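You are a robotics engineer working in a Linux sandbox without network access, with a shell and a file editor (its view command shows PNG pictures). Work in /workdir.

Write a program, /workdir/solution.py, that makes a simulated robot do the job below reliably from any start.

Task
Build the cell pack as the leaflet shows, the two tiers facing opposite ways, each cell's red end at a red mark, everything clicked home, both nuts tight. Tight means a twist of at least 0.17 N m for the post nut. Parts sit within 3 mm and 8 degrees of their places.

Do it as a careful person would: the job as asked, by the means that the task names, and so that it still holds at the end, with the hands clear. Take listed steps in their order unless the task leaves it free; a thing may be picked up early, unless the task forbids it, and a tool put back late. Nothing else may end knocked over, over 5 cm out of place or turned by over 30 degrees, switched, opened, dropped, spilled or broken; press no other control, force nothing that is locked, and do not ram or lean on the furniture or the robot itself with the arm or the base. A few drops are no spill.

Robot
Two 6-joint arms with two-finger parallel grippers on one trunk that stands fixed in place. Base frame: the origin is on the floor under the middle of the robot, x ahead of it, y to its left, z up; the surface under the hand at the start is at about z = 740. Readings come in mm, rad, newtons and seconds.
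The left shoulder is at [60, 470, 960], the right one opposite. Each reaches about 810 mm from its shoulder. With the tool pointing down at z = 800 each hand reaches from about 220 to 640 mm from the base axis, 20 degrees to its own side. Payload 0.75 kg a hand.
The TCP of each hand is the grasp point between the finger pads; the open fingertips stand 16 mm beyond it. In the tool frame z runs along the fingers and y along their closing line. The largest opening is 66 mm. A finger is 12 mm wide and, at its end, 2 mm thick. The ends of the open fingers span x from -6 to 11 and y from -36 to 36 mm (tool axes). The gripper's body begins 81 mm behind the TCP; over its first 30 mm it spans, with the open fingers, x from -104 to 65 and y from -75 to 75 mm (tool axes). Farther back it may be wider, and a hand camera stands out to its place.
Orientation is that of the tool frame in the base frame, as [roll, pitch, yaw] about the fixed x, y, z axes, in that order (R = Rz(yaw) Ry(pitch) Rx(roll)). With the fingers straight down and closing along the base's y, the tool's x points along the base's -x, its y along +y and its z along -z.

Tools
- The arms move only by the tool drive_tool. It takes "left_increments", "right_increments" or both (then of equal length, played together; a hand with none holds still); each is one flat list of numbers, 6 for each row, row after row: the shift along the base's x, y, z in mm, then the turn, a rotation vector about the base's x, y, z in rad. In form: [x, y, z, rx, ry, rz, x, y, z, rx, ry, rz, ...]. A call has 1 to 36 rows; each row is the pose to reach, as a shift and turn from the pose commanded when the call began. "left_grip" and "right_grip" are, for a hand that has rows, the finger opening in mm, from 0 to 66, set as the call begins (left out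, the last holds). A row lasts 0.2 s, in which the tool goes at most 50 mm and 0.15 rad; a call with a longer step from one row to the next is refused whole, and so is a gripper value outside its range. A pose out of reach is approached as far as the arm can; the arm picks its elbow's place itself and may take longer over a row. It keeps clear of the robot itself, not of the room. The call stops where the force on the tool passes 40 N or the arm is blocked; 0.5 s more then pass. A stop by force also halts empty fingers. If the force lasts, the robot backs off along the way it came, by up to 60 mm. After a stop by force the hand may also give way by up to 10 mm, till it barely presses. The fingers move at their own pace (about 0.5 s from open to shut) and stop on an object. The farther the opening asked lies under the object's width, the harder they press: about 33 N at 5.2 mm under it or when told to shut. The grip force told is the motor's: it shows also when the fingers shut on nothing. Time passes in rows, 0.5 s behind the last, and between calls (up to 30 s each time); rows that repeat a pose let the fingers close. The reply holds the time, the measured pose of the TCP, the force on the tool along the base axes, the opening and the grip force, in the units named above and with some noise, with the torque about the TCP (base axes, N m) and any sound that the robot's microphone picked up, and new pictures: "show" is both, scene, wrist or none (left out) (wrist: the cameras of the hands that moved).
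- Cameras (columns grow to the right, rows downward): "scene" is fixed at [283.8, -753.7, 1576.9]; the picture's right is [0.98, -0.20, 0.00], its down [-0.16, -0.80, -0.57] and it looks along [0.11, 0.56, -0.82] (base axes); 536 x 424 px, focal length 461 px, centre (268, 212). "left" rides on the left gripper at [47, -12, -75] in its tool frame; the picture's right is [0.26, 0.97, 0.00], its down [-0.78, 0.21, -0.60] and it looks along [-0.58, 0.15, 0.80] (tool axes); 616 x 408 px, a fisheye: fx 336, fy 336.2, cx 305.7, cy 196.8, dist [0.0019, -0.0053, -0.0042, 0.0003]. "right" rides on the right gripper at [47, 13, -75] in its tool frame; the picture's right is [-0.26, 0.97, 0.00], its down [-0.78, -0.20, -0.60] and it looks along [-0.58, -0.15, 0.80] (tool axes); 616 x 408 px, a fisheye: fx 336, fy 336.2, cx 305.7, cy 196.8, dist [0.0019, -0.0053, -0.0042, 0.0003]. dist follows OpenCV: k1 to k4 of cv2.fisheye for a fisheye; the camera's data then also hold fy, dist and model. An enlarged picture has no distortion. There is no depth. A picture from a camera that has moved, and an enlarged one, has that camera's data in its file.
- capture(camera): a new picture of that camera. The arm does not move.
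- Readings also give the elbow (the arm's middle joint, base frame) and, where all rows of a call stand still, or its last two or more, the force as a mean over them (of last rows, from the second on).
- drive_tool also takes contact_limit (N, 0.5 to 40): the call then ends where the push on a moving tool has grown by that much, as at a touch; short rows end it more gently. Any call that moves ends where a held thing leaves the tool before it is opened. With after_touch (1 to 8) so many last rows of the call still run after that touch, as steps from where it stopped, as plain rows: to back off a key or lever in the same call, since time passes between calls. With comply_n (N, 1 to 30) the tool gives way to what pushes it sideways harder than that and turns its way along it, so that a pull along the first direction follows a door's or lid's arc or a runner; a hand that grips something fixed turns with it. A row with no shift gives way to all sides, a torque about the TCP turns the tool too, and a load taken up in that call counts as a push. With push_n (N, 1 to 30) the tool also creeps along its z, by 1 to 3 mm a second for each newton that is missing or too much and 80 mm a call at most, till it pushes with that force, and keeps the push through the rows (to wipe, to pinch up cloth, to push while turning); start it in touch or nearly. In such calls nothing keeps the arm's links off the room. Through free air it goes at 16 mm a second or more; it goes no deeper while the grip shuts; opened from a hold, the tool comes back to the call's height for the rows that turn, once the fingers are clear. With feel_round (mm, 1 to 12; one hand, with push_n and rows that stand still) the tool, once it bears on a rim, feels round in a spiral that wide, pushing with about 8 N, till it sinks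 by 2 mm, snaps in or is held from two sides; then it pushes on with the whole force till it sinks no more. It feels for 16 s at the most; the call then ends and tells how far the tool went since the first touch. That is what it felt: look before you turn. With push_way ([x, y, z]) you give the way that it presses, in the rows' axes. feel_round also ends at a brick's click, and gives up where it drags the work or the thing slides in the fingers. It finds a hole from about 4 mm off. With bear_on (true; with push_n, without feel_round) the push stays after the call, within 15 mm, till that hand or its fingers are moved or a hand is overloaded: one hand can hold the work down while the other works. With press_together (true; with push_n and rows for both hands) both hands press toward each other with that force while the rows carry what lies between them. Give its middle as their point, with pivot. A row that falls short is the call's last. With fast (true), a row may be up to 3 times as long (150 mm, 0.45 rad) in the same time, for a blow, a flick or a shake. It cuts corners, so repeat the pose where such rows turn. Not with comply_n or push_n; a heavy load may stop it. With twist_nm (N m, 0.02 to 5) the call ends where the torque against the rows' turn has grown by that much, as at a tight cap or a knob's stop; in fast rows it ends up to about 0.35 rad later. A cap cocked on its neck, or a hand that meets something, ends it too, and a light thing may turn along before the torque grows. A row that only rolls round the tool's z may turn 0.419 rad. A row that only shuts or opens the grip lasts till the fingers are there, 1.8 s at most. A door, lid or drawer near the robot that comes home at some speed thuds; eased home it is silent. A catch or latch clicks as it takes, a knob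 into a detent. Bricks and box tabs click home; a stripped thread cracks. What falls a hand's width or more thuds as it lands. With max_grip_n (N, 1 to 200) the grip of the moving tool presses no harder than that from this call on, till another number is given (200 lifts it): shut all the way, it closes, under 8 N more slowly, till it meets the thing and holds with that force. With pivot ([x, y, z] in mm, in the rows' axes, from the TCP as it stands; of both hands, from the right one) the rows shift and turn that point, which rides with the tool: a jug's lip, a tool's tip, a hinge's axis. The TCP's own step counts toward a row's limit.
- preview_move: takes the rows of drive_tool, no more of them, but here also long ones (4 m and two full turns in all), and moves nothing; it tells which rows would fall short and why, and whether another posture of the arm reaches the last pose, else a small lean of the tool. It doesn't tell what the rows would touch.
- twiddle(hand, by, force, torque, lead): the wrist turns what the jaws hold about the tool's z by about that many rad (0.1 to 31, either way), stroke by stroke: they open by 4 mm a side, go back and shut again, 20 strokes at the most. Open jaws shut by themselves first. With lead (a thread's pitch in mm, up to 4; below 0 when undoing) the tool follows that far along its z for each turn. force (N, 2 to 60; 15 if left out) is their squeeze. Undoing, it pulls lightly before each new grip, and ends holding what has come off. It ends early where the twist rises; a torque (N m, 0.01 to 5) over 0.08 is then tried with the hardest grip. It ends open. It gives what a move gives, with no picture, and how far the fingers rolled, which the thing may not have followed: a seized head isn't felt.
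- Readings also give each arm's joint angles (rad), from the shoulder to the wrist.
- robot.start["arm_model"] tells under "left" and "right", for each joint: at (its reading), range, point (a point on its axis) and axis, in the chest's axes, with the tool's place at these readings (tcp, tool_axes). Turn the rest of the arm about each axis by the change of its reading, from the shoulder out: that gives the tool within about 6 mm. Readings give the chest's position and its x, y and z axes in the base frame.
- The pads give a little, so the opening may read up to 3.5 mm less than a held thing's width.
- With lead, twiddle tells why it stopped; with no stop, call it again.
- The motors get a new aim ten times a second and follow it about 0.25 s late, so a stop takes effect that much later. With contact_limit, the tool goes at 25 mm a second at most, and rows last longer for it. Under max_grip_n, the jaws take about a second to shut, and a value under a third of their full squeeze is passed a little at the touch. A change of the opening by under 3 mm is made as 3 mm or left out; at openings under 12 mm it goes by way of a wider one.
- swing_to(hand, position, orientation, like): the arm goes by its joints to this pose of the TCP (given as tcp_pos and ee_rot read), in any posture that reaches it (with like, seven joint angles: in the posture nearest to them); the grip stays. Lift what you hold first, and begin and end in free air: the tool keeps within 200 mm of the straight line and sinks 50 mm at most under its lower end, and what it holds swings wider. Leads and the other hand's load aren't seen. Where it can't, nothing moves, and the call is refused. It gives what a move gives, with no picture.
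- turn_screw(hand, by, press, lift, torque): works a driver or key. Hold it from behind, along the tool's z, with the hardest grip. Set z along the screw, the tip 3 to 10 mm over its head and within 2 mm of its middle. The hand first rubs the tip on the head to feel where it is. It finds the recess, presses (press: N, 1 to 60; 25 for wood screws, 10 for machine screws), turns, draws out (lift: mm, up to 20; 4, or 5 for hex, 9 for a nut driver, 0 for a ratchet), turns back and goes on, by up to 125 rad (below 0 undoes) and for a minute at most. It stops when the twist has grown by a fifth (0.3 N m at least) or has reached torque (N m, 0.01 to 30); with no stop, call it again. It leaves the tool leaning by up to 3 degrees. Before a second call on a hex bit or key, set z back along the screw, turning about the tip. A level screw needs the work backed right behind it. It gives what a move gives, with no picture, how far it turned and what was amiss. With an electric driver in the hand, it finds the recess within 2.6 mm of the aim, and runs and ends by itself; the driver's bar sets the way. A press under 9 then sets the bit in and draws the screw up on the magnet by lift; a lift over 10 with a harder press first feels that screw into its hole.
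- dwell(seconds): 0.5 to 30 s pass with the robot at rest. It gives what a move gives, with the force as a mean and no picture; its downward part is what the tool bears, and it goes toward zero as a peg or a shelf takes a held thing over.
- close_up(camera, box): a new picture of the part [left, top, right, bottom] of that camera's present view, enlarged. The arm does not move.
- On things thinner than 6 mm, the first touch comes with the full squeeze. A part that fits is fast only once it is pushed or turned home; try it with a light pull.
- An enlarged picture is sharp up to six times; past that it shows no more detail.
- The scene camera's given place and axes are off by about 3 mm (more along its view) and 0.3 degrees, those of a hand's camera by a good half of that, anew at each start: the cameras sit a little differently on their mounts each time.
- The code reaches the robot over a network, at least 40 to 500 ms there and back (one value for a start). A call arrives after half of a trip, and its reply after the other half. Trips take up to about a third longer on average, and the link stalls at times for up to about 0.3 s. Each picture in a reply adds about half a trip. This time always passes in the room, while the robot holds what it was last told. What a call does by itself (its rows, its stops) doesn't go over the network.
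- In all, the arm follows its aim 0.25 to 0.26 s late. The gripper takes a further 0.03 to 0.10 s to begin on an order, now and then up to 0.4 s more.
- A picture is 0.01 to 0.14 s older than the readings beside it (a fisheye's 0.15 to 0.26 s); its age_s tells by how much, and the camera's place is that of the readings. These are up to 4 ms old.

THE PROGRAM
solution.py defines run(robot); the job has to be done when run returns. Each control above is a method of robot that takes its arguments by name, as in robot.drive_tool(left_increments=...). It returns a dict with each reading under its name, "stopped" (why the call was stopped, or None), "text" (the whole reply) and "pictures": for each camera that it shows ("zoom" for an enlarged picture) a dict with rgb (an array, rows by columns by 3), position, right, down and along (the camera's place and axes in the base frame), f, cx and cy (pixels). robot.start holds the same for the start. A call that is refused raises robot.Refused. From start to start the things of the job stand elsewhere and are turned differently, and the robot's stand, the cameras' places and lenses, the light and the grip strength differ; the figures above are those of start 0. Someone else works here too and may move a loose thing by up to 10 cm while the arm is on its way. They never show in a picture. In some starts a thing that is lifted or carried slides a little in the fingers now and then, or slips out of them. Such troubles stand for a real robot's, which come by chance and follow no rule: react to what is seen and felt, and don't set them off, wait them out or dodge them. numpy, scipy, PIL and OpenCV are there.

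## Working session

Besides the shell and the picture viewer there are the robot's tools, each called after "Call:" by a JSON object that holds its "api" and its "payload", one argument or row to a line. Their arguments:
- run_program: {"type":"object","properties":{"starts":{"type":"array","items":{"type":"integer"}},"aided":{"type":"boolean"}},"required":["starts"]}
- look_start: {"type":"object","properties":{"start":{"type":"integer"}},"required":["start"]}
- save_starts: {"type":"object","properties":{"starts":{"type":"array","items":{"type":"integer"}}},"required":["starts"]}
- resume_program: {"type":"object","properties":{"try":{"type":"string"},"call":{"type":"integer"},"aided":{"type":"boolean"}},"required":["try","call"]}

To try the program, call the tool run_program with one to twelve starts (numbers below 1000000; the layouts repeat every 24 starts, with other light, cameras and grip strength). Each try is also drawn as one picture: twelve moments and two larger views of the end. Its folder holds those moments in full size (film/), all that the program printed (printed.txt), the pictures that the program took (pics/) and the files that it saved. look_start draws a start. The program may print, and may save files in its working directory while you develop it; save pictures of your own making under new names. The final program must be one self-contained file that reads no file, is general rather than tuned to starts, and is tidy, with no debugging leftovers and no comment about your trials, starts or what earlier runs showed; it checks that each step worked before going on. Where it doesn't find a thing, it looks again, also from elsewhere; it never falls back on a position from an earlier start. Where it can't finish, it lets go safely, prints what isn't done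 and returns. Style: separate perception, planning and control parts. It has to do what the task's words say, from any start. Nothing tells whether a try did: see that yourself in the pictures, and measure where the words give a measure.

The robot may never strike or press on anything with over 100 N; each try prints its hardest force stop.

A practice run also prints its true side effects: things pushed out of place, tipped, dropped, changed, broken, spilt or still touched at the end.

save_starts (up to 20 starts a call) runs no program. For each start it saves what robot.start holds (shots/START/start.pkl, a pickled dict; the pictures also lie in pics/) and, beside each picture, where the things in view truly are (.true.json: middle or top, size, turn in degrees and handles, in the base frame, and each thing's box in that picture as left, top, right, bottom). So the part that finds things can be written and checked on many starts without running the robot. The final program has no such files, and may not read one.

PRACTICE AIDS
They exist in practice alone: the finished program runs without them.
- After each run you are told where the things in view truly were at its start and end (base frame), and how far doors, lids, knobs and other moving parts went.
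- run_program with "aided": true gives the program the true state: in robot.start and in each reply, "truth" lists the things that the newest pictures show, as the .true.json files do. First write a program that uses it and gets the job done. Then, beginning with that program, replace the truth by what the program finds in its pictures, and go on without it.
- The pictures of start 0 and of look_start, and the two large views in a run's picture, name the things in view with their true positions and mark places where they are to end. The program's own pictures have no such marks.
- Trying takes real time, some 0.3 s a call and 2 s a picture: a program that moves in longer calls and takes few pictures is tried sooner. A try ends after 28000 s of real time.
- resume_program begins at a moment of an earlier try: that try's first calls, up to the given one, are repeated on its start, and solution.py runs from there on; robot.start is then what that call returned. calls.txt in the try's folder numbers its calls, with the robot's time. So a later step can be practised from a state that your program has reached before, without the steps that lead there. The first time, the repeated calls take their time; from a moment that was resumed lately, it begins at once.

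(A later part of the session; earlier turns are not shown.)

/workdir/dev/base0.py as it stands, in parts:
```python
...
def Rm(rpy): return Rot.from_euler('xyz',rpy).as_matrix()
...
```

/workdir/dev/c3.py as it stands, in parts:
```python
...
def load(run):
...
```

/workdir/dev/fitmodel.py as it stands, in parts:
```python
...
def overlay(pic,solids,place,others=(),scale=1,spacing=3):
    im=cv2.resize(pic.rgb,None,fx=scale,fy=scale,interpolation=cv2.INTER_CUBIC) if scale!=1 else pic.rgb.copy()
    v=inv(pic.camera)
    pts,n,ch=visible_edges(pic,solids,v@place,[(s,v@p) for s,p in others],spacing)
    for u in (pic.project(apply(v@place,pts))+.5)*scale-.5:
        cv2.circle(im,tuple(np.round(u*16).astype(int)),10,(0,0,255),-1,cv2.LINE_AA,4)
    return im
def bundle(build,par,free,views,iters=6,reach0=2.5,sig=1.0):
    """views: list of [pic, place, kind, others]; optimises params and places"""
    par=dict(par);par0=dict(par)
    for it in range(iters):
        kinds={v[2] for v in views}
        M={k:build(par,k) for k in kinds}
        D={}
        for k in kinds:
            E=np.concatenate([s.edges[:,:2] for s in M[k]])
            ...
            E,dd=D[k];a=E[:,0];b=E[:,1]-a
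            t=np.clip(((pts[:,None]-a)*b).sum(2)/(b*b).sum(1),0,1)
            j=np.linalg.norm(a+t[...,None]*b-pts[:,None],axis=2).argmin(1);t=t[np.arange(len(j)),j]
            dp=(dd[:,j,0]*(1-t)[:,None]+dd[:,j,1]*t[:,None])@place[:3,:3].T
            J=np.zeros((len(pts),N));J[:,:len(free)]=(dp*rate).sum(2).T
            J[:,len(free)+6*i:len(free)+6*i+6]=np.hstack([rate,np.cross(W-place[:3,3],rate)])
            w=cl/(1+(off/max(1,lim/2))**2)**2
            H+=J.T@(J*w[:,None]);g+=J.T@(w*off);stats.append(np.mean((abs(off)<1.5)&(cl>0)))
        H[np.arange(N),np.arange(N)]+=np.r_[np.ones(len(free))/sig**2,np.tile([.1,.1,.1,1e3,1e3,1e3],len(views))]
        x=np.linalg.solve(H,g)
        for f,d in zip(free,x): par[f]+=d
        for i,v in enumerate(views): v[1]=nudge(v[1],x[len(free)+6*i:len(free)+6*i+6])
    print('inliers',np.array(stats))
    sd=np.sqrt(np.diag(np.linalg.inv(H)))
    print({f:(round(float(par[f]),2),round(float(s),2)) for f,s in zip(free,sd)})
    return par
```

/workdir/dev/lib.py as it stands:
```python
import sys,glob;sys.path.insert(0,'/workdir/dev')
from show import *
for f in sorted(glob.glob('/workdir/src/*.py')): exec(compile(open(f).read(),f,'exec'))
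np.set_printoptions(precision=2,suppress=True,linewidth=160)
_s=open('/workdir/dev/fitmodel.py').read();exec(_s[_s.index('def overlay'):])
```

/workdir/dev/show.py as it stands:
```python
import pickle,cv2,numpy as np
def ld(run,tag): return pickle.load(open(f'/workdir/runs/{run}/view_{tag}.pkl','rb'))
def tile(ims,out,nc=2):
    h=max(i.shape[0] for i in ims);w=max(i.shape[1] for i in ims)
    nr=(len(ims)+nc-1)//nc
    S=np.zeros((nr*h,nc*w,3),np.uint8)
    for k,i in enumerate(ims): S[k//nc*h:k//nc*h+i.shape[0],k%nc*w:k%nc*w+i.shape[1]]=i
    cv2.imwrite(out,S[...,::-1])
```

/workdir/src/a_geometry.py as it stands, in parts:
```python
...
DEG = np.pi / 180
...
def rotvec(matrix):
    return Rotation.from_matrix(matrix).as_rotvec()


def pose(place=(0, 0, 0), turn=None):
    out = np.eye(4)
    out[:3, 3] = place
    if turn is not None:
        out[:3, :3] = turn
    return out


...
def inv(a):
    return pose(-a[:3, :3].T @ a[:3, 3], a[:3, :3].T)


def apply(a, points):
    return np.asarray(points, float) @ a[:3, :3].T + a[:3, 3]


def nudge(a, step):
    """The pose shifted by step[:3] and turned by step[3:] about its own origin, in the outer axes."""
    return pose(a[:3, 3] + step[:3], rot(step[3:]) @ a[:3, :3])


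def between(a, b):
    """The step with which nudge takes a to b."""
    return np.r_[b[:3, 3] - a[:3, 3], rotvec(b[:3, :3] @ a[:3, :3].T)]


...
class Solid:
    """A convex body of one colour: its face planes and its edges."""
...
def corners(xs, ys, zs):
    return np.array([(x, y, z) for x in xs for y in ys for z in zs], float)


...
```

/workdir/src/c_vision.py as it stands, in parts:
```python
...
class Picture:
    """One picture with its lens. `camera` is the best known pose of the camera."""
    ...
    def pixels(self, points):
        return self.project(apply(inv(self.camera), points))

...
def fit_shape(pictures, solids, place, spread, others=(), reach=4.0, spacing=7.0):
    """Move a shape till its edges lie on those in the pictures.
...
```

View /workdir/v/a.png

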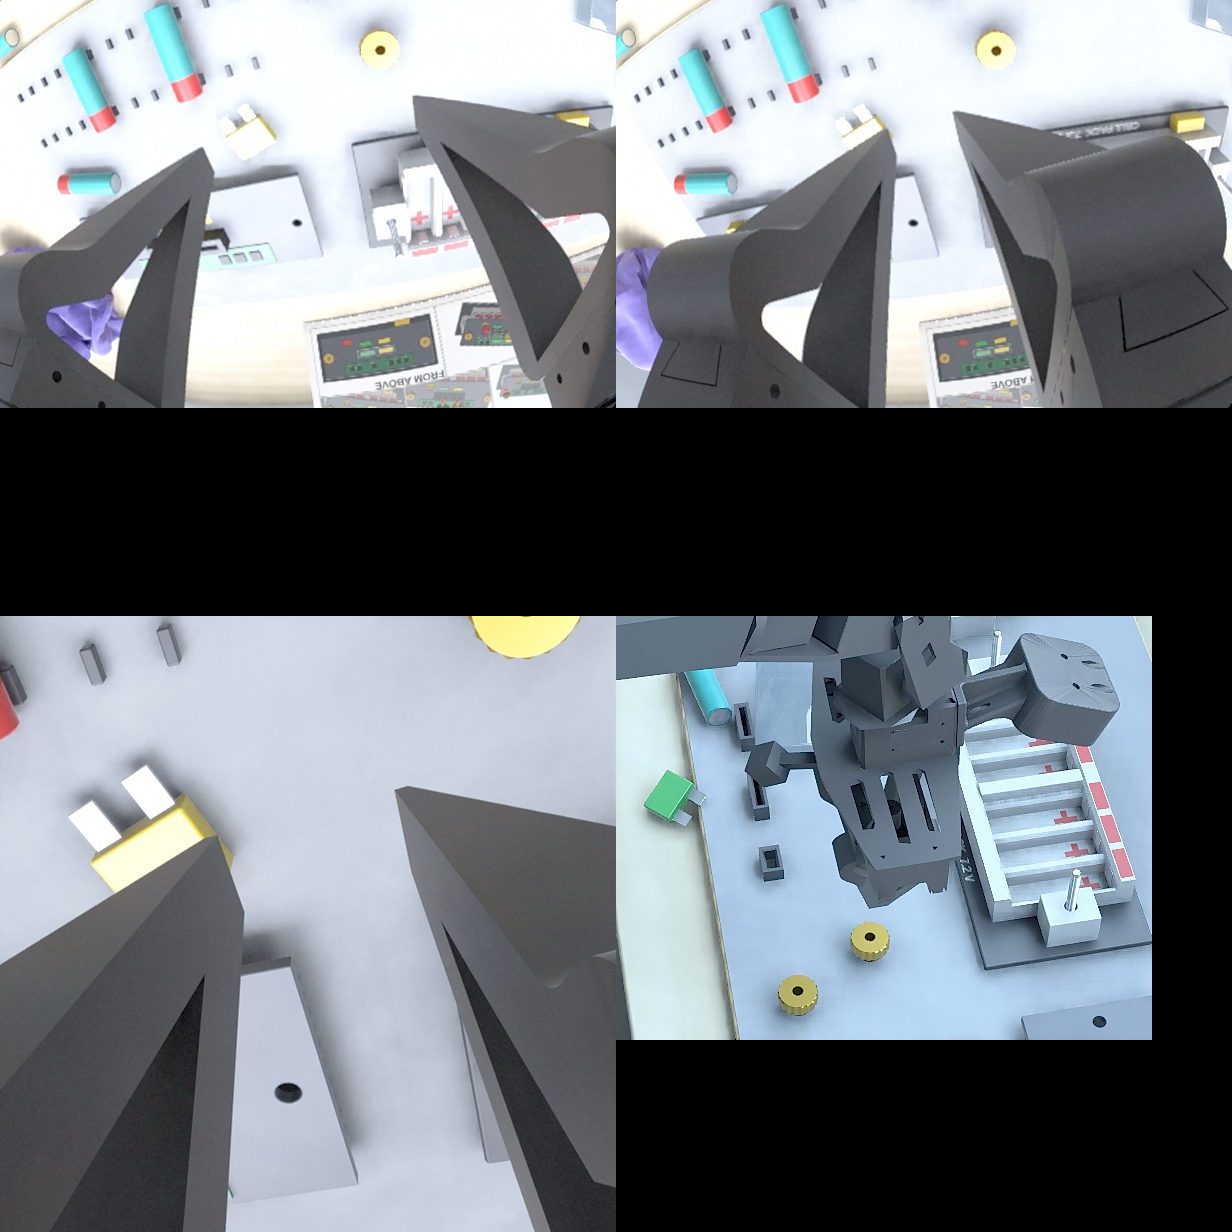

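View /workdir/v/b.png

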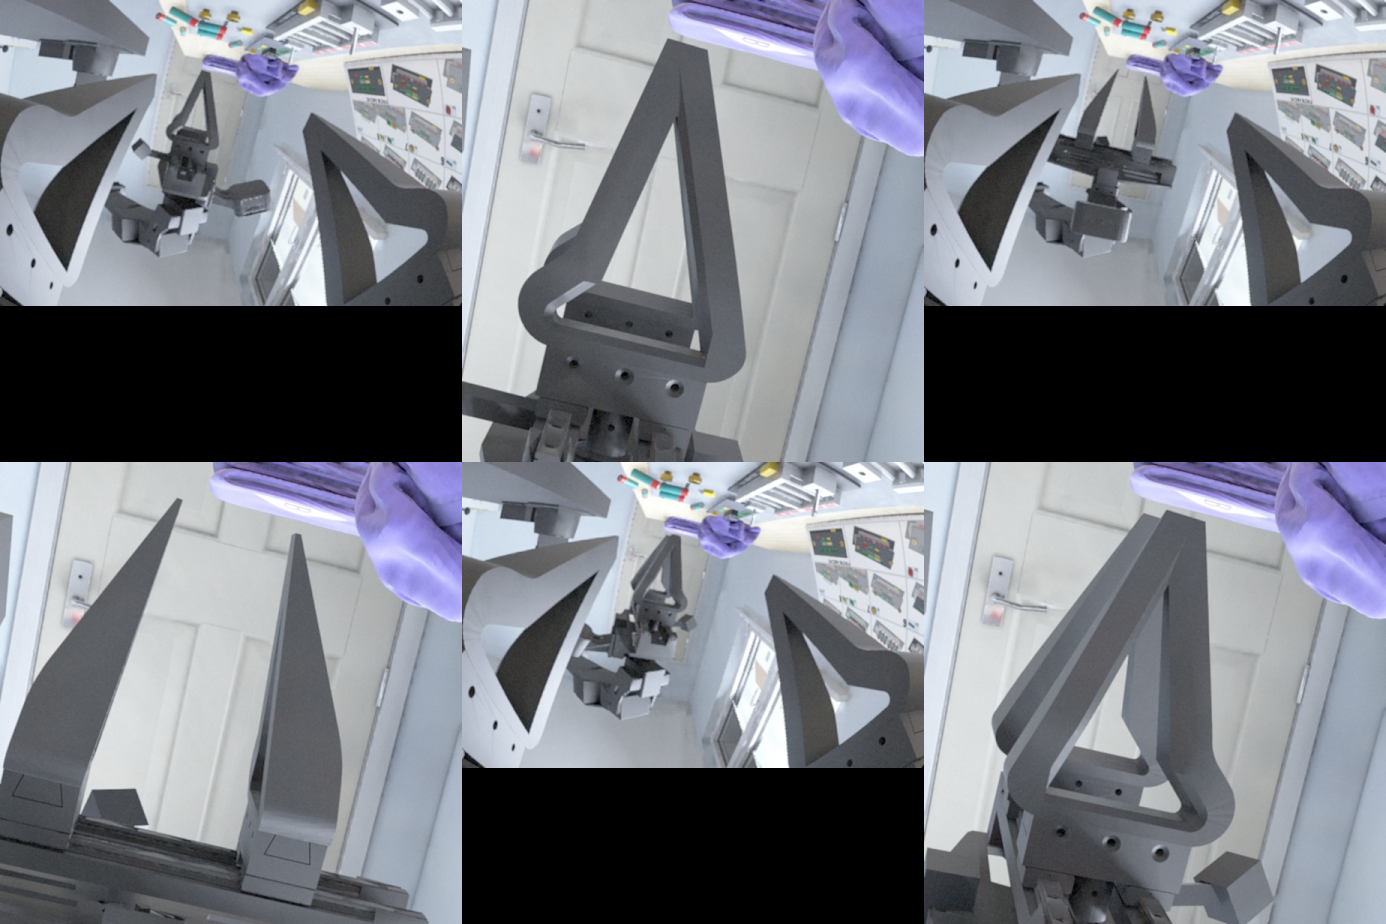

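```bash
cd /workdir; sed -i 's/def bundle(build,par,free,views,iters=6,reach0=2.5,sig=1.0):/def bundle(build,par,free,views,iters=6,reach0=2.5,sig=1.0,pp=(.1,.1,.1,1e3,1e3,1e3)):/; s/np.tile(\[.1,.1,.1,1e3,1e3,1e3\],len(views))/np.tile(pp,len(views))/' dev/fitmodel.py
cat > dev/f1.py <<'E'
exec(open('/workdir/dev/lib.py').read())
import base0 as b0
F=pickle.load(open('runs/007_start0/fingers.pkl','rb'))
pp=lambda r:[p for k,p in r['pictures'].items() if k!='scene'][0]
def build(p,gap):
    S=[];C=nudge(np.eye(4),np.r_[0,p['dy'],0,np.array([p['rx'],p['ry'],p['rz']])*DEG*.3])
    for s in(-1,1):
        P=[(x,s*(gap/2+p['g']+y),p['z']-d) for d in(0,42) for x in(p['xp']+p['sp']*d/42,p['xm']-p['sm']*d/42) for y in (p['si']*d/42,p['t']+p['st']*d/42)]
        so=Solid(apply(C,P),BLACK);so.edges=so.edges[so.edges[:,:2,2].max(1)>0];S.append(so)
    return S
par=dict(g=0,z=16,xp=6,xm=-6,sp=11,sm=11,t=2,st=14,dy=0,rx=0,ry=0,rz=0,si=0)
V=[]
for g in (66,40,20):
    T=pose(F[g][0]['right_tcp_pos'],b0.Rm(F[g][0]['right_ee_rot']))
    M=inv(T)@Picture(pp(F[g][0])).camera
    for k in (0,1):
        pic=Picture(pp(F[g][k]));pic.camera=M;V.append([pic,np.eye(4),g,[]])
print(M)
for r in (5,3,1.5):
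  par=bundle(build,par,[k for k in par if k!='si'],V,reach0=r,sig=1,pp=[1e7]*3+[1e11]*3)
tile([overlay(v[0],build(par,v[2]),v[1]) for v in (V[1],V[5])],'v/a.png',2)
E
python3 dev/f1.py
```

```text
[[ -0.26  -0.78  -0.58  46.94]
 [  0.97  -0.21  -0.15  12.5 ]
 [ -0.    -0.6    0.8  -75.03]
 [  0.     0.     0.     1.  ]]
inliers [0.39 0.48 0.72 0.66 0.65 0.34]
{'g': (-0.46, 0.03), 'z': (12.94, 0.16), 'xp': (10.21, 0.1), 'xm': (0.85, 0.11), 'sp': (7.71, 0.22), 'sm': (12.3, 0.26), 't': (1.14, 0.15), 'st': (23.37, 0.27), 'dy': (1.0, 0.03), 'rx': (-14.84, 0.26), 'ry': (-1.74, 0.92), 'rz': (-8.2, 0.17)}
inliers [0.39 0.6  0.67 0.66 0.64 0.43]
{'g': (-0.04, 0.06), 'z': (10.81, 0.23), 'xp': (11.28, 0.09), 'xm': (2.12, 0.13), 'sp': (6.05, 0.22), 'sm': (15.62, 0.35), 't': (-0.86, 0.09), 'st': (27.63, 0.35), 'dy': (1.21, 0.04), 'rx': (-17.93, 0.39), 'ry': (-4.77, 0.92), 'rz': (-9.35, 0.19)}
inliers [0.37 0.7  0.67 0.66 0.64 0.5 ]
{'g': (0.13, 0.06), 'z': (10.14, 0.22), 'xp': (11.57, 0.08), 'xm': (2.48, 0.12), 'sp': (5.0, 0.22), 'sm': (17.43, 0.35), 't': (-1.11, 0.09), 'st': (28.29, 0.34), 'dy': (1.28, 0.04), 'rx': (-18.77, 0.38), 'ry': (-8.99, 0.92), 'rz': (-8.99, 0.19)}
```

View /workdir/v/a.png

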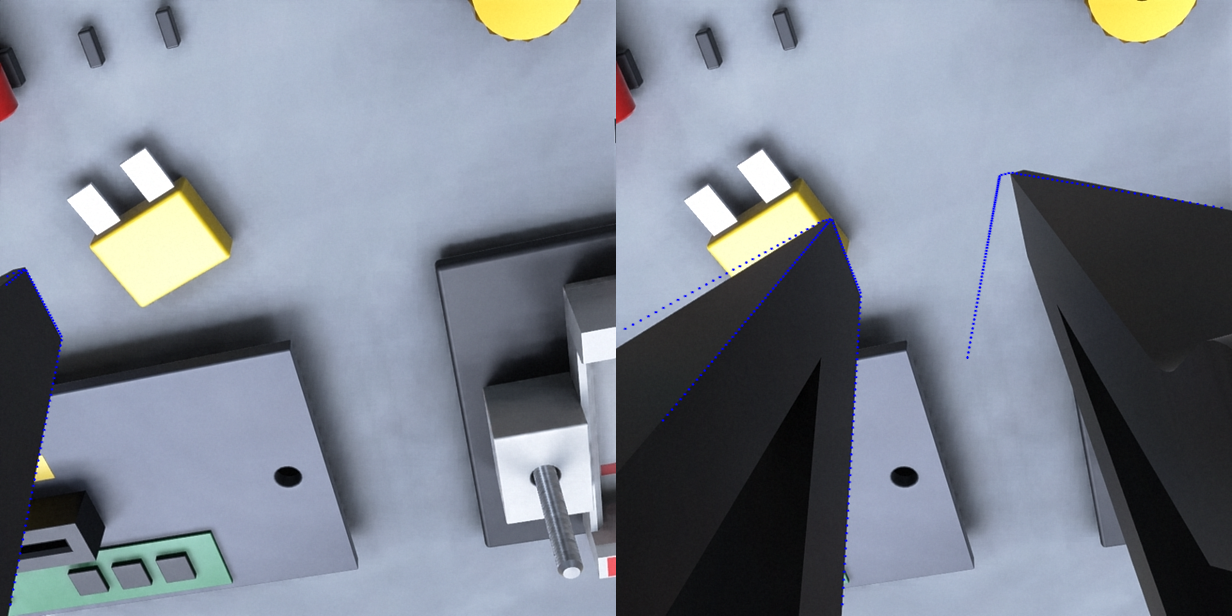

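```bash
cd /workdir; cat > dev/f2.py <<'E'
exec(open('/workdir/dev/lib.py').read())
import base0 as b0
F=pickle.load(open('runs/007_start0/fingers.pkl','rb'))
pp=lambda r:[p for k,p in r['pictures'].items() if k!='scene'][0]
ims=[]
for g in (66,40,20,0):
    T=pose(F[g][0]['right_tcp_pos'],b0.Rm(F[g][0]['right_ee_rot']))
    M=inv(T)@Picture(pp(F[g][0])).camera
    pic=Picture(pp(F[g][0]));pic.camera=M
    im=cv2.resize(pic.rgb,None,fx=3,fy=3,interpolation=cv2.INTER_CUBIC);im=(255*(im/255.)**.6).astype(np.uint8)
    for s in(-1,1):
        for x in(-6,6):
            L=[(x+np.sign(x)*d*.27,s*g/2,16-d) for d in np.arange(0,50,5)]
            for u in (pic.pixels(np.array(L))+.5)*3: cv2.circle(im,tuple(map(int,u)),2,(255,0,0),-1)
    ims.append(im[230:680,500:1400])
tile(ims,'v/a.png',2)
E
python3 dev/f2.py
```

```text
(no output)
```

View /workdir/v/a.png

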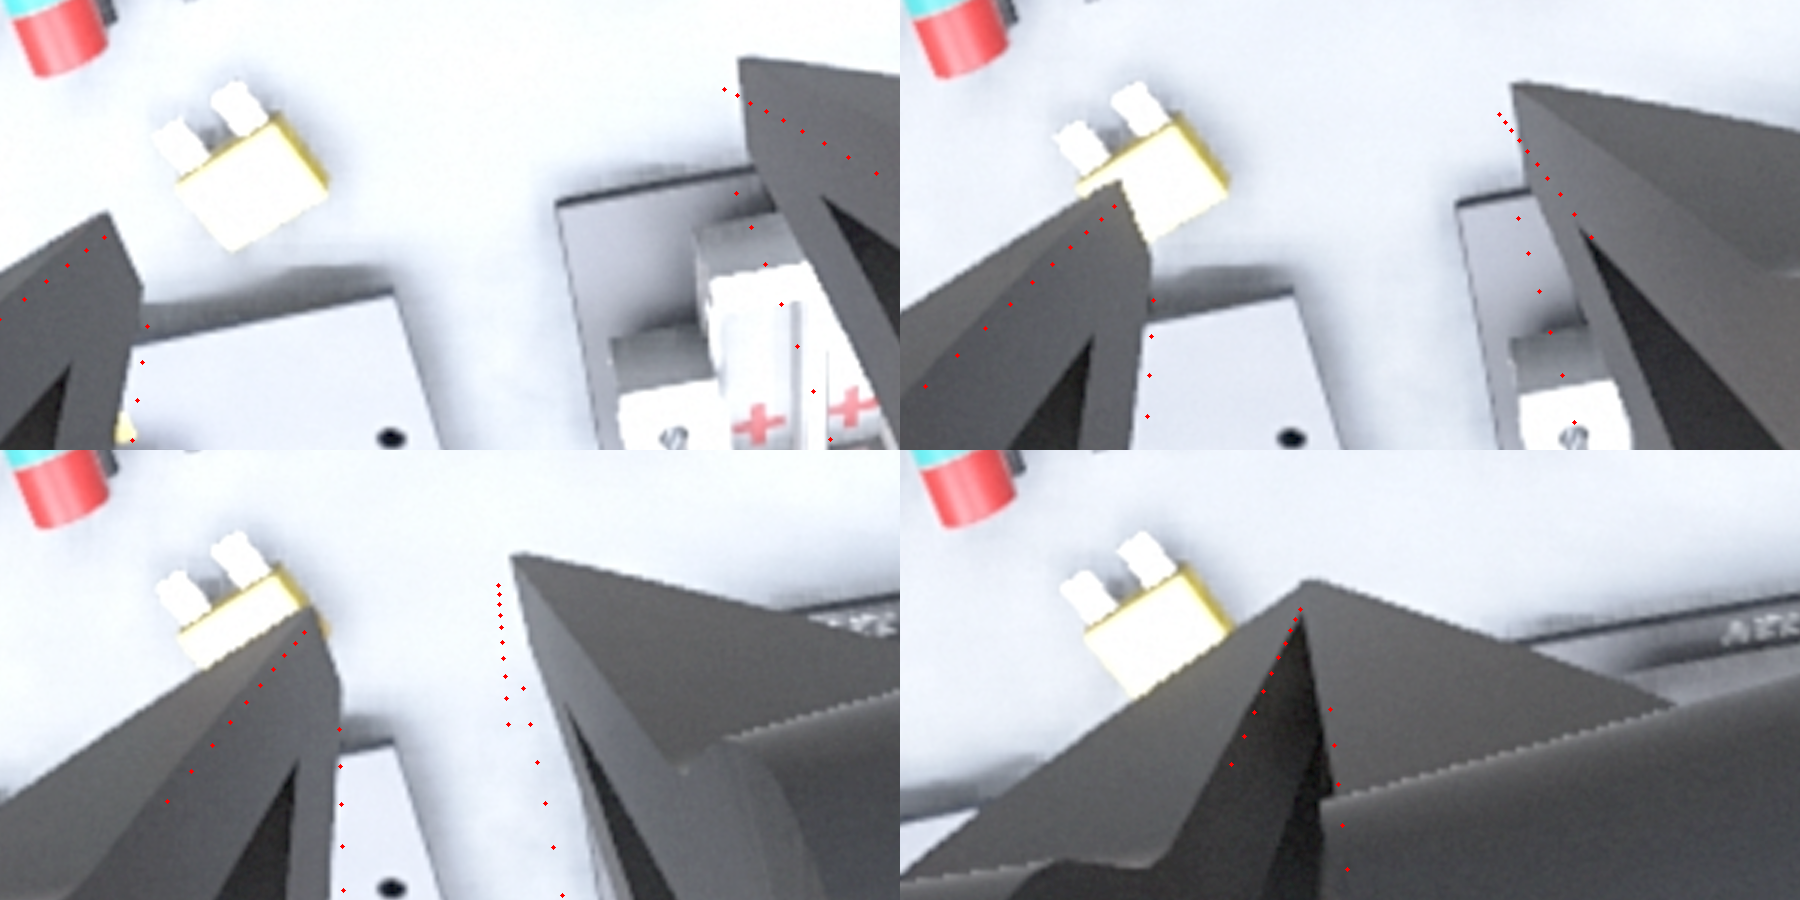

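```bash
cd /workdir; sed -i "s/^par=dict.*/par=dict(g=0.3,z=16,xp=9.5,xm=-1,sp=12,sm=10,t=1.5,st=17,dy=1,rx=0,ry=0,rz=0,si=4)/; s/\[k for k in par if k!='si'\]/[k for k in par if k[0]!='r']/; s/for r in (5,3,1.5)/for r in (2,1.5,1)/; s/for g in (66,40,20):/for g in (66,40,20,0):/; s/(V\[1\],V\[5\])/(V[7],V[5])/" dev/f1.py; python3 dev/f1.py | tail -2
```

```text
inliers [0.69 0.81 0.65 0.57 0.68 0.62 0.31 0.25]
{'g': (0.29, 0.09), 'z': (16.14, 0.11), 'xp': (9.0, 0.05), 'xm': (-1.27, 0.08), 'sp': (13.16, 0.04), 'sm': (14.98, 0.16), 't': (-0.41, 0.09), 'st': (11.8, 0.08), 'dy': (1.73, 0.02), 'si': (3.79, 0.09)}
```

View /workdir/v/a.png

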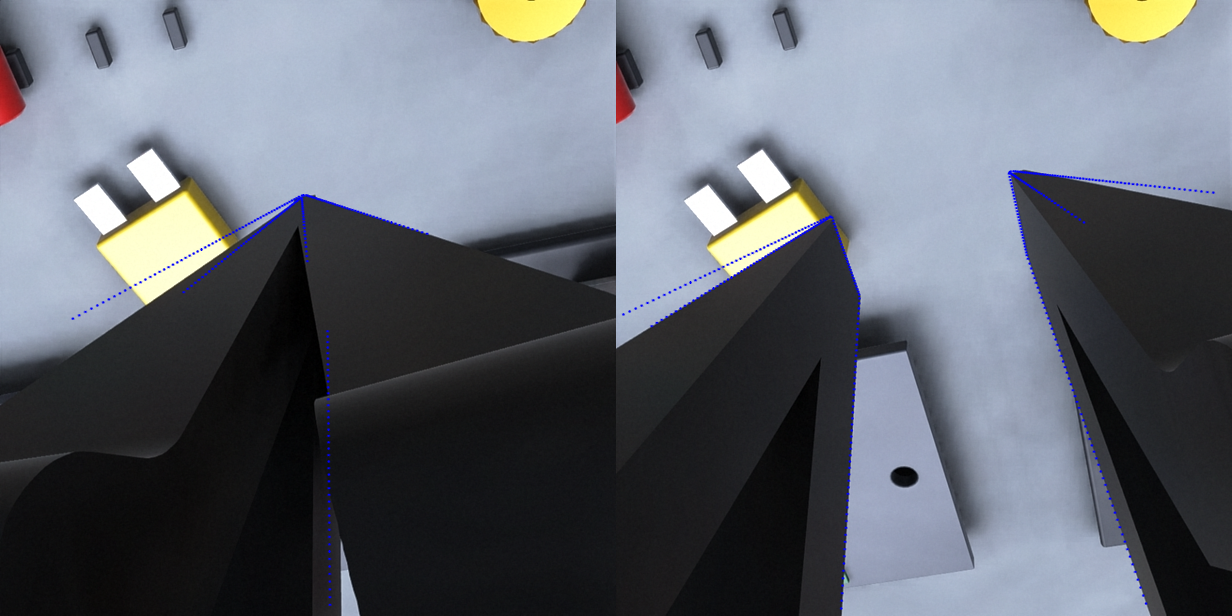

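```bash
cd /workdir; sed -i "s/^par=dict.*/par=dict(g=0,z=16,xp=9,xm=-1.3,sp=10,sm=13,t=1.5,st=13,dy=1.7,rx=0,ry=0,rz=0,si=3.8)/; s/if k\[0\]!='r'\]/if k[0]!='r' and k!='t']/; s/for g in (66,40,20,0):/for g in (66,40,20):/; s/(V\[7\],V\[5\])/(V[3],V[5])/" dev/f1.py; python3 dev/f1.py | tail -2
```

```text
inliers [0.8  0.83 0.9  0.72 0.93 0.87]
{'g': (-0.19, 0.02), 'z': (15.75, 0.1), 'xp': (8.96, 0.04), 'xm': (-1.07, 0.08), 'sp': (8.0, 0.05), 'sm': (14.86, 0.15), 'st': (19.41, 0.14), 'dy': (1.83, 0.02), 'si': (4.17, 0.05)}
```

View /workdir/v/a.png

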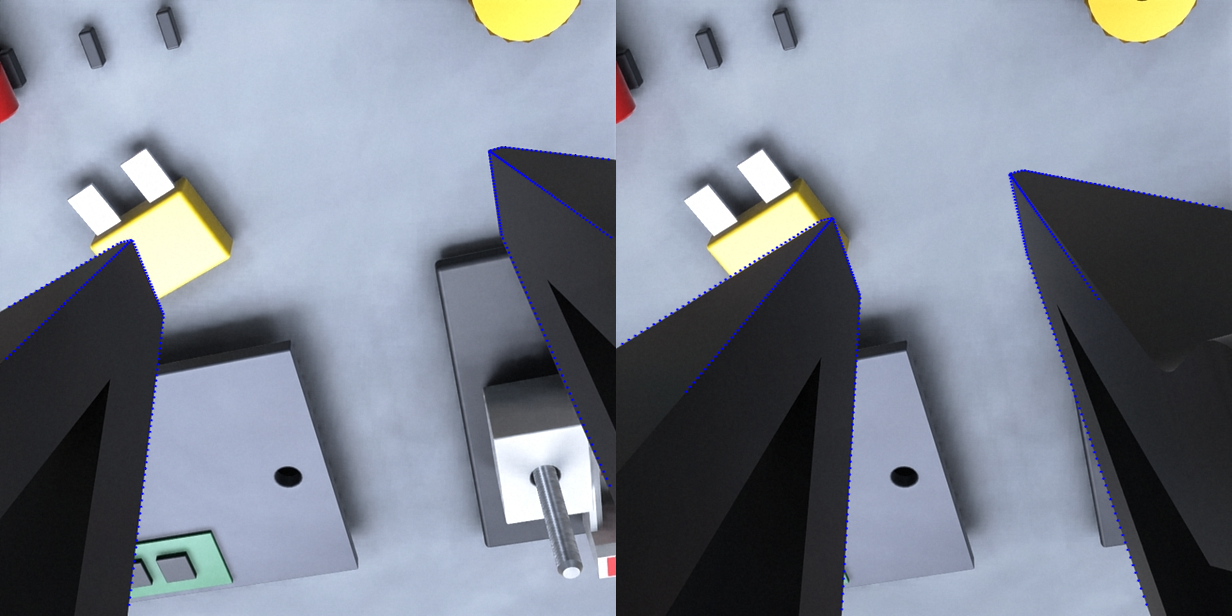

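```bash
cd /workdir; cat > dev/f3.py <<'E'
exec(open('/workdir/dev/lib.py').read())
import base0 as b0
def fingers(gap):
    S=[]
    for s in(-1,1):
        P=[(x,s*(gap/2-.2+y),15.75-d) for d in(0,42) for x in(9+.19*d,-1.07-.354*d) for y in (.1*d,1.5+.46*d)]
        so=Solid(P,BLACK);so.edges=so.edges[so.edges[:,:2,2].max(1)>0];S.append(so)
    return S
S=fingers(66);R={'left':[],'right':[]}
for s in range(24):
    st=pickle.load(open(f'shots/{s}/start.pkl','rb'))
    for h in R:
        T=pose(st[h+'_tcp_pos'],b0.Rm(st[h+'_ee_rot']));pic=Picture(st['pictures'][h]);pic.camera=inv(T)@pic.camera
        f=fit_shape([pic],S,np.eye(4),[2,2,2,.004,.004,.004],reach=4,spacing=4)
        R[h].append(np.r_[f.place[:3,3],f.share,f.count,pic.camera[:3,3],pic.focal[0]])
for h in R:
    A=np.array(R[h]);g=A[:,3]>.7;print(h,g.sum(),A[g].mean(0),A[g].std(0));print(A[:6])
E
python3 dev/f3.py
```

```text
left 22 [ -0.43  -0.13   1.01   0.85 173.14  47.19 -12.57 -74.52 336.  ] [ 1.03  1.05  1.5   0.06 12.49  0.31  0.36  0.2   0.  ]
[[ -0.48   1.04   1.54   0.79 160.    47.3  -12.89 -74.42 336.  ]
 [ -1.12  -2.2    0.4    0.44  90.    46.69 -11.99 -74.65 336.  ]
 [ -1.76  -0.68   3.93   0.88 169.    47.3  -12.83 -74.82 336.  ]
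 [  1.41  -1.14   1.18   0.78 160.    47.65 -12.78 -74.36 336.  ]
 [  0.66  -0.35   1.45   0.9  184.    46.73 -12.59 -74.51 336.  ]
 [  0.84   2.02   2.63   0.89 177.    47.72 -12.58 -74.49 336.  ]]
right 23 [ -0.24   0.4    0.27   0.83 169.3   47.18  12.51 -75.19 336.  ] [ 1.17  0.95  1.45  0.06 12.16  0.2   0.18  0.17  0.  ]
[[ -0.05   1.48   0.14   0.85 175.    47.1   12.28 -75.27 336.  ]
 [  1.92   0.53  -2.29   0.82 174.    46.96  12.88 -75.37 336.  ]
 [ -1.27  -1.3    2.43   0.82 161.    47.27  12.46 -75.17 336.  ]
 [ -2.31   0.95   0.88   0.77 154.    46.7   12.33 -74.98 336.  ]
 [ -1.01   1.9   -0.17   0.9  185.    47.3   12.93 -75.08 336.  ]
 [ -0.07  -0.4   -0.46   0.73 150.    47.18  12.27 -75.35 336.  ]]
```

```bash
cd /workdir
cat > src/d_arm.py <<'E'


# =====================================================================================
# The robot: its hands' shape, its arms' kinematics and how their readings err
# =====================================================================================

TIP = np.array([3.6, 0.0, 16.2])
WIDEST = 66.0
DOWN = np.diag([-1.0, 1.0, -1.0])
UPPER_ARM, FOREARM, HAND_LENGTH = np.array([59.55, 0.0, 300.0]), 300.0, 199.7
JOINT_LOW = np.array([-3.054, -1.815, 0.45, -3.054, 0.2, -3.054])
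JOINT_HIGH = np.array([3.054, 1.221, 3.106, 3.054, 2.199, 3.054])

# An arm's errors and their usual sizes: joint offsets, sag under gravity, link lengths,
# the shift and tilt of its stand, the shift and turn of its camera.
OFFSETS, SAG, STRETCH, STAND, MOUNT = slice(0, 6), slice(6, 10), slice(10, 12), slice(12, 17), slice(17, 23)
ERROR_SIZES = np.r_[[2 * DEG] * 6, [0.6 * DEG] * 4, 2, 2, 3, 3, 3, [0.5 * DEG] * 2, [1.2] * 3, [0.2 * DEG] * 3]


def finger_points(side, gap, depths):
    """The corners of a finger's sections at some distances behind its tip, in the tool's frame."""
    return np.array([(x, side * (gap / 2 + y), TIP[2] - d) for d in depths
                     for x in (8.7 + 0.19 * d, -1.4 - 0.354 * d) for y in (0.1 * d - 0.2, min(1.3 + 0.46 * d, 27))])


def fingertip_shape(gap):
    solids = [Solid(finger_points(side, gap, (0, 42)), BLACK) for side in (-1, 1)]
    for solid in solids:
        solid.edges = solid.edges[solid.edges[:, :2, 2].max(1) > 0]
    return solids


def finger_shape(gap):
    """What the fingers hide from the hand's camera."""
    return [Solid(points, FINGER, traced=False) for side in (-1, 1)
            for points in (finger_points(side, gap, (0, 56, 85)),
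                           corners((0, 32), side * (gap / 2 + np.array([5, 28])), (-46, -80)))]


def turns(axis, angles):
    """Rotation matrices about one of the axes (0, 1 or 2), for an array of angles."""
    out = np.zeros(np.shape(angles) + (3, 3))
    a, b = (axis + 1) % 3, (axis + 2) % 3
    out[..., axis, axis] = 1
    out[..., a, a] = out[..., b, b] = np.cos(angles)
    out[..., b, a] = np.sin(angles)
    out[..., a, b] = -out[..., b, a]
    return out


def poses(places, rotations):
    out = np.zeros(np.broadcast_shapes(np.shape(places)[:-1], np.shape(rotations)[:-2]) + (4, 4))
    out[..., :3, :3], out[..., :3, 3], out[..., 3, 3] = rotations, places, 1
    return out


class Arm:
    """One arm's kinematics. Joint angles are as read; all methods take arrays of them or of poses."""

    def __init__(self, side):
        self.side, self.sign = side, 1 if side == 'left' else -1
        self.shoulder = np.array([60.0, 470.0 * self.sign, 960.0])
        self.errors = np.zeros(len(ERROR_SIZES))

    def chain(self, q, stretch=np.zeros(2)):
        """The tool's pose, and a point on each joint's axis and that axis."""
        swivel = turns(2, q[..., 0])
        upper, fore = swivel @ turns(1, q[..., 1]), swivel @ turns(1, q[..., 1] + q[..., 2])
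        twisted = fore @ turns(2, q[..., 3])
        tool = twisted @ turns(1, q[..., 4]) @ turns(2, q[..., 5])
        elbow = self.shoulder + upper @ UPPER_ARM + upper[..., 2] * stretch[..., :1]
        wrist = elbow + fore[..., 2] * (FOREARM + stretch[..., 1:])
        shoulder = np.broadcast_to(self.shoulder, elbow.shape)
        return (poses(wrist + tool[..., 2] * HAND_LENGTH, tool),
                np.stack([shoulder, shoulder, elbow, wrist, wrist, wrist], -2),
                np.stack([swivel[..., 2], swivel[..., 1], swivel[..., 1], fore[..., 2], twisted[..., 1], tool[..., 2]], -2))

    def read_pose(self, q):
        return self.chain(q)[0]

    def true_pose(self, q, errors=None):
        errors = self.errors if errors is None else errors
        tool, points, axes = self.chain(q)
        masses = ((tool[..., :3, 3] - 100 * tool[..., :3, 2], 1.0, 5), (points[..., 3, :], 0.8, 2), (points[..., 2, :], 1.0, 1))
        load = sum(weight * (np.cross(-EZ, axes) * (at[..., None, :] - points)).sum(-1) * (np.arange(6) <= last)
                   for at, weight, last in masses) / 300
        bent = q + errors[..., OFFSETS]
        bent[..., 1:5] += errors[..., SAG] * load[..., 1:5]
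        stand = errors[..., STAND]
        lean = turns(0, stand[..., 3]) @ turns(1, stand[..., 4])
        return poses(stand[..., :3] + self.shoulder - lean @ self.shoulder, lean) @ self.chain(bent, errors[..., STRETCH])[0]

    def mount_error(self, errors=None):
        """How the camera sits off its given place, in its own frame."""
        mount = (self.errors if errors is None else errors)[..., MOUNT]
        return poses(mount[..., :3], turns(0, mount[..., 3]) @ turns(1, mount[..., 4]) @ turns(2, mount[..., 5]))

    def read_joints(self, tools):
        """The joint angles at which the tool reads as given; a pose beyond reach gives a straight arm."""
        wrist = tools[..., :3, 3] - HAND_LENGTH * tools[..., :3, 2] - self.shoulder
        upper, crook = np.linalg.norm(UPPER_ARM), np.arctan2(UPPER_ARM[0], UPPER_ARM[2])
        bend = np.arccos(np.clip(((wrist ** 2).sum(-1) - upper ** 2 - FOREARM ** 2) / (2 * upper * FOREARM), -1, 1))
        swivel = np.arctan2(wrist[..., 1], wrist[..., 0])
        lift = np.arctan2(np.hypot(wrist[..., 0], wrist[..., 1]), wrist[..., 2]) - crook \
            - np.arctan2(FOREARM * np.sin(bend), upper + FOREARM * np.cos(bend))
        m = turns(1, -(lift + bend + crook)) @ turns(2, -swivel) @ tools[..., :3, :3]
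        return np.stack([swivel, lift, bend + crook, np.arctan2(m[..., 1, 2], m[..., 0, 2]),
                         np.arccos(np.clip(m[..., 2, 2], -1, 1)), np.arctan2(m[..., 2, 1], -m[..., 2, 0])], -1)

    def joints(self, tools, rounds=3):
        """The joint angles to be read when the tool truly is at the given poses."""
        q = self.read_joints(tools)
        for _ in range(rounds):
            q = self.read_joints(self.read_pose(q) @ np.linalg.inv(self.true_pose(q)) @ tools)
        return q

    def slack(self, q):
        """The least distance of a joint from the end of its useful range."""
        return np.minimum(q - JOINT_LOW, JOINT_HIGH - q).min(-1)

    def torques(self, q, force):
        """The joint torques (N m) with which the fingertips exert a force."""
        tool, points, axes = self.chain(q)
        return np.cross(axes, apply(tool, TIP) - points) @ force / 1000
E
cat > dev/build.py <<'E'
import sys,glob
parts=[open(f).read() for f in sorted(glob.glob('/workdir/src/*.py'))]
parts+=['\n\n'+open(f).read() for f in sys.argv[1:]]
open('/workdir/solution.py','w').write(''.join(parts))
E
cat > /tmp/a.py <<'E'
exec(open('/workdir/dev/lib.py').read())
import base0 as b0
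st,log,G=pickle.load(open(f'/workdir/runs/009_start0/calib.pkl','rb'))
M=[]
for e in log:
    h=e['h'];r=e['r']
    if h!='right' or h not in r.get('pictures',{}): continue
    T=pose(r[h+'_tcp_pos'],b0.Rm(r[h+'_ee_rot']));c=inv(T)@Picture(r['pictures'][h]).camera
    a=Arm(h);q=a.read_joints(T);M.append(np.r_[c[:3,3],rotvec(c[:3,:3])*1e3,1e3*(q-np.delete(r[h+'_joint angles'],2))])
M=np.array(M);print(M.mean(0),M.std(0),sep='\n');print(r['pictures'][h]['position'].tolist(),r['pictures'][h]['right'].tolist())
print(abs(a.read_pose(q)-T).max())
a.errors=ERROR_SIZES*np.random.randn(23);print(between(a.true_pose(a.joints(T)),T),between(a.true_pose(q),T))
E
python3 /tmp/a.py; grep -n swing runs/007_start0/calls.txt | head -3 | cut -c1-200; sed -n 1,12p runs/007_start0/calls.txt | cut -c1-150
```

```text
[  47.07   12.43  -75.15 -448.89 -582.13 1759.42   -0.07    0.05    0.19   -0.05   -0.45    0.92]
[0.15 0.19 0.18 0.81 1.08 0.67 0.62 0.98 1.42 1.1  1.4  1.11]
[440.5, 200.0, 1041.9] [-0.7288, -0.6846, 0.0105]
2.2737367544323206e-13
[ 0.  0. -0. -0.  0.  0.] [-14.37 -19.57 -34.09  -0.02   0.12  -0.03]
3:3 6.1 s swing_to
7:7 12.4 s swing_to
11:11 20.9 s swing_to
1 2.7 s drive_tool
2 4.3 s drive_tool
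3 6.1 s swing_to
4 7.9 s drive_tool
5 8.3 s close_up
6 10.2 s drive_tool
7 12.4 s swing_to
8 14.3 s drive_tool
9 14.8 s close_up
10 16.5 s drive_tool
11 20.9 s swing_to
12 22.8 s drive_tool
```

```bash
cd /workdir; cat > /tmp/a.py <<'E'
exec(open('/workdir/dev/lib.py').read())
ims=[];H=np.zeros((64,180))
for s in range(24):
    st=pickle.load(open(f'shots/{s}/start.pkl','rb'))
    h='left' if s%2 else 'right'
    im=st['pictures'][h]['rgb']
    ims.append(cv2.resize(im[:260],None,fx=.62,fy=.62,interpolation=cv2.INTER_AREA))
    for h in('left','right'):
        hsv=cv2.cvtColor(cv2.GaussianBlur(st['pictures'][h]['rgb'][:110],(0,0),.8),cv2.COLOR_RGB2HSV).reshape(-1,3)
        hsv=hsv[hsv[:,2]>60]
        np.add.at(H,(63-hsv[:,1]//4,(hsv[:,0].astype(int)+20)%180),1)
tile(ims,'v/a.png',4)
im=cv2.applyColorMap(cv2.resize(np.clip(np.log1p(H)*35,0,255).astype(np.uint8),None,fx=6,fy=5,interpolation=0),cv2.COLORMAP_JET)
for d in range(-30,320,30): cv2.putText(im,str(d),((d+40)*3,12),0,.4,(255,255,255));cv2.line(im,((d+40)*3,14),((d+40)*3,24),(255,255,255))
cv2.imwrite('v/b.png',im)
E
python3 /tmp/a.py
```

```text
(no output)
```

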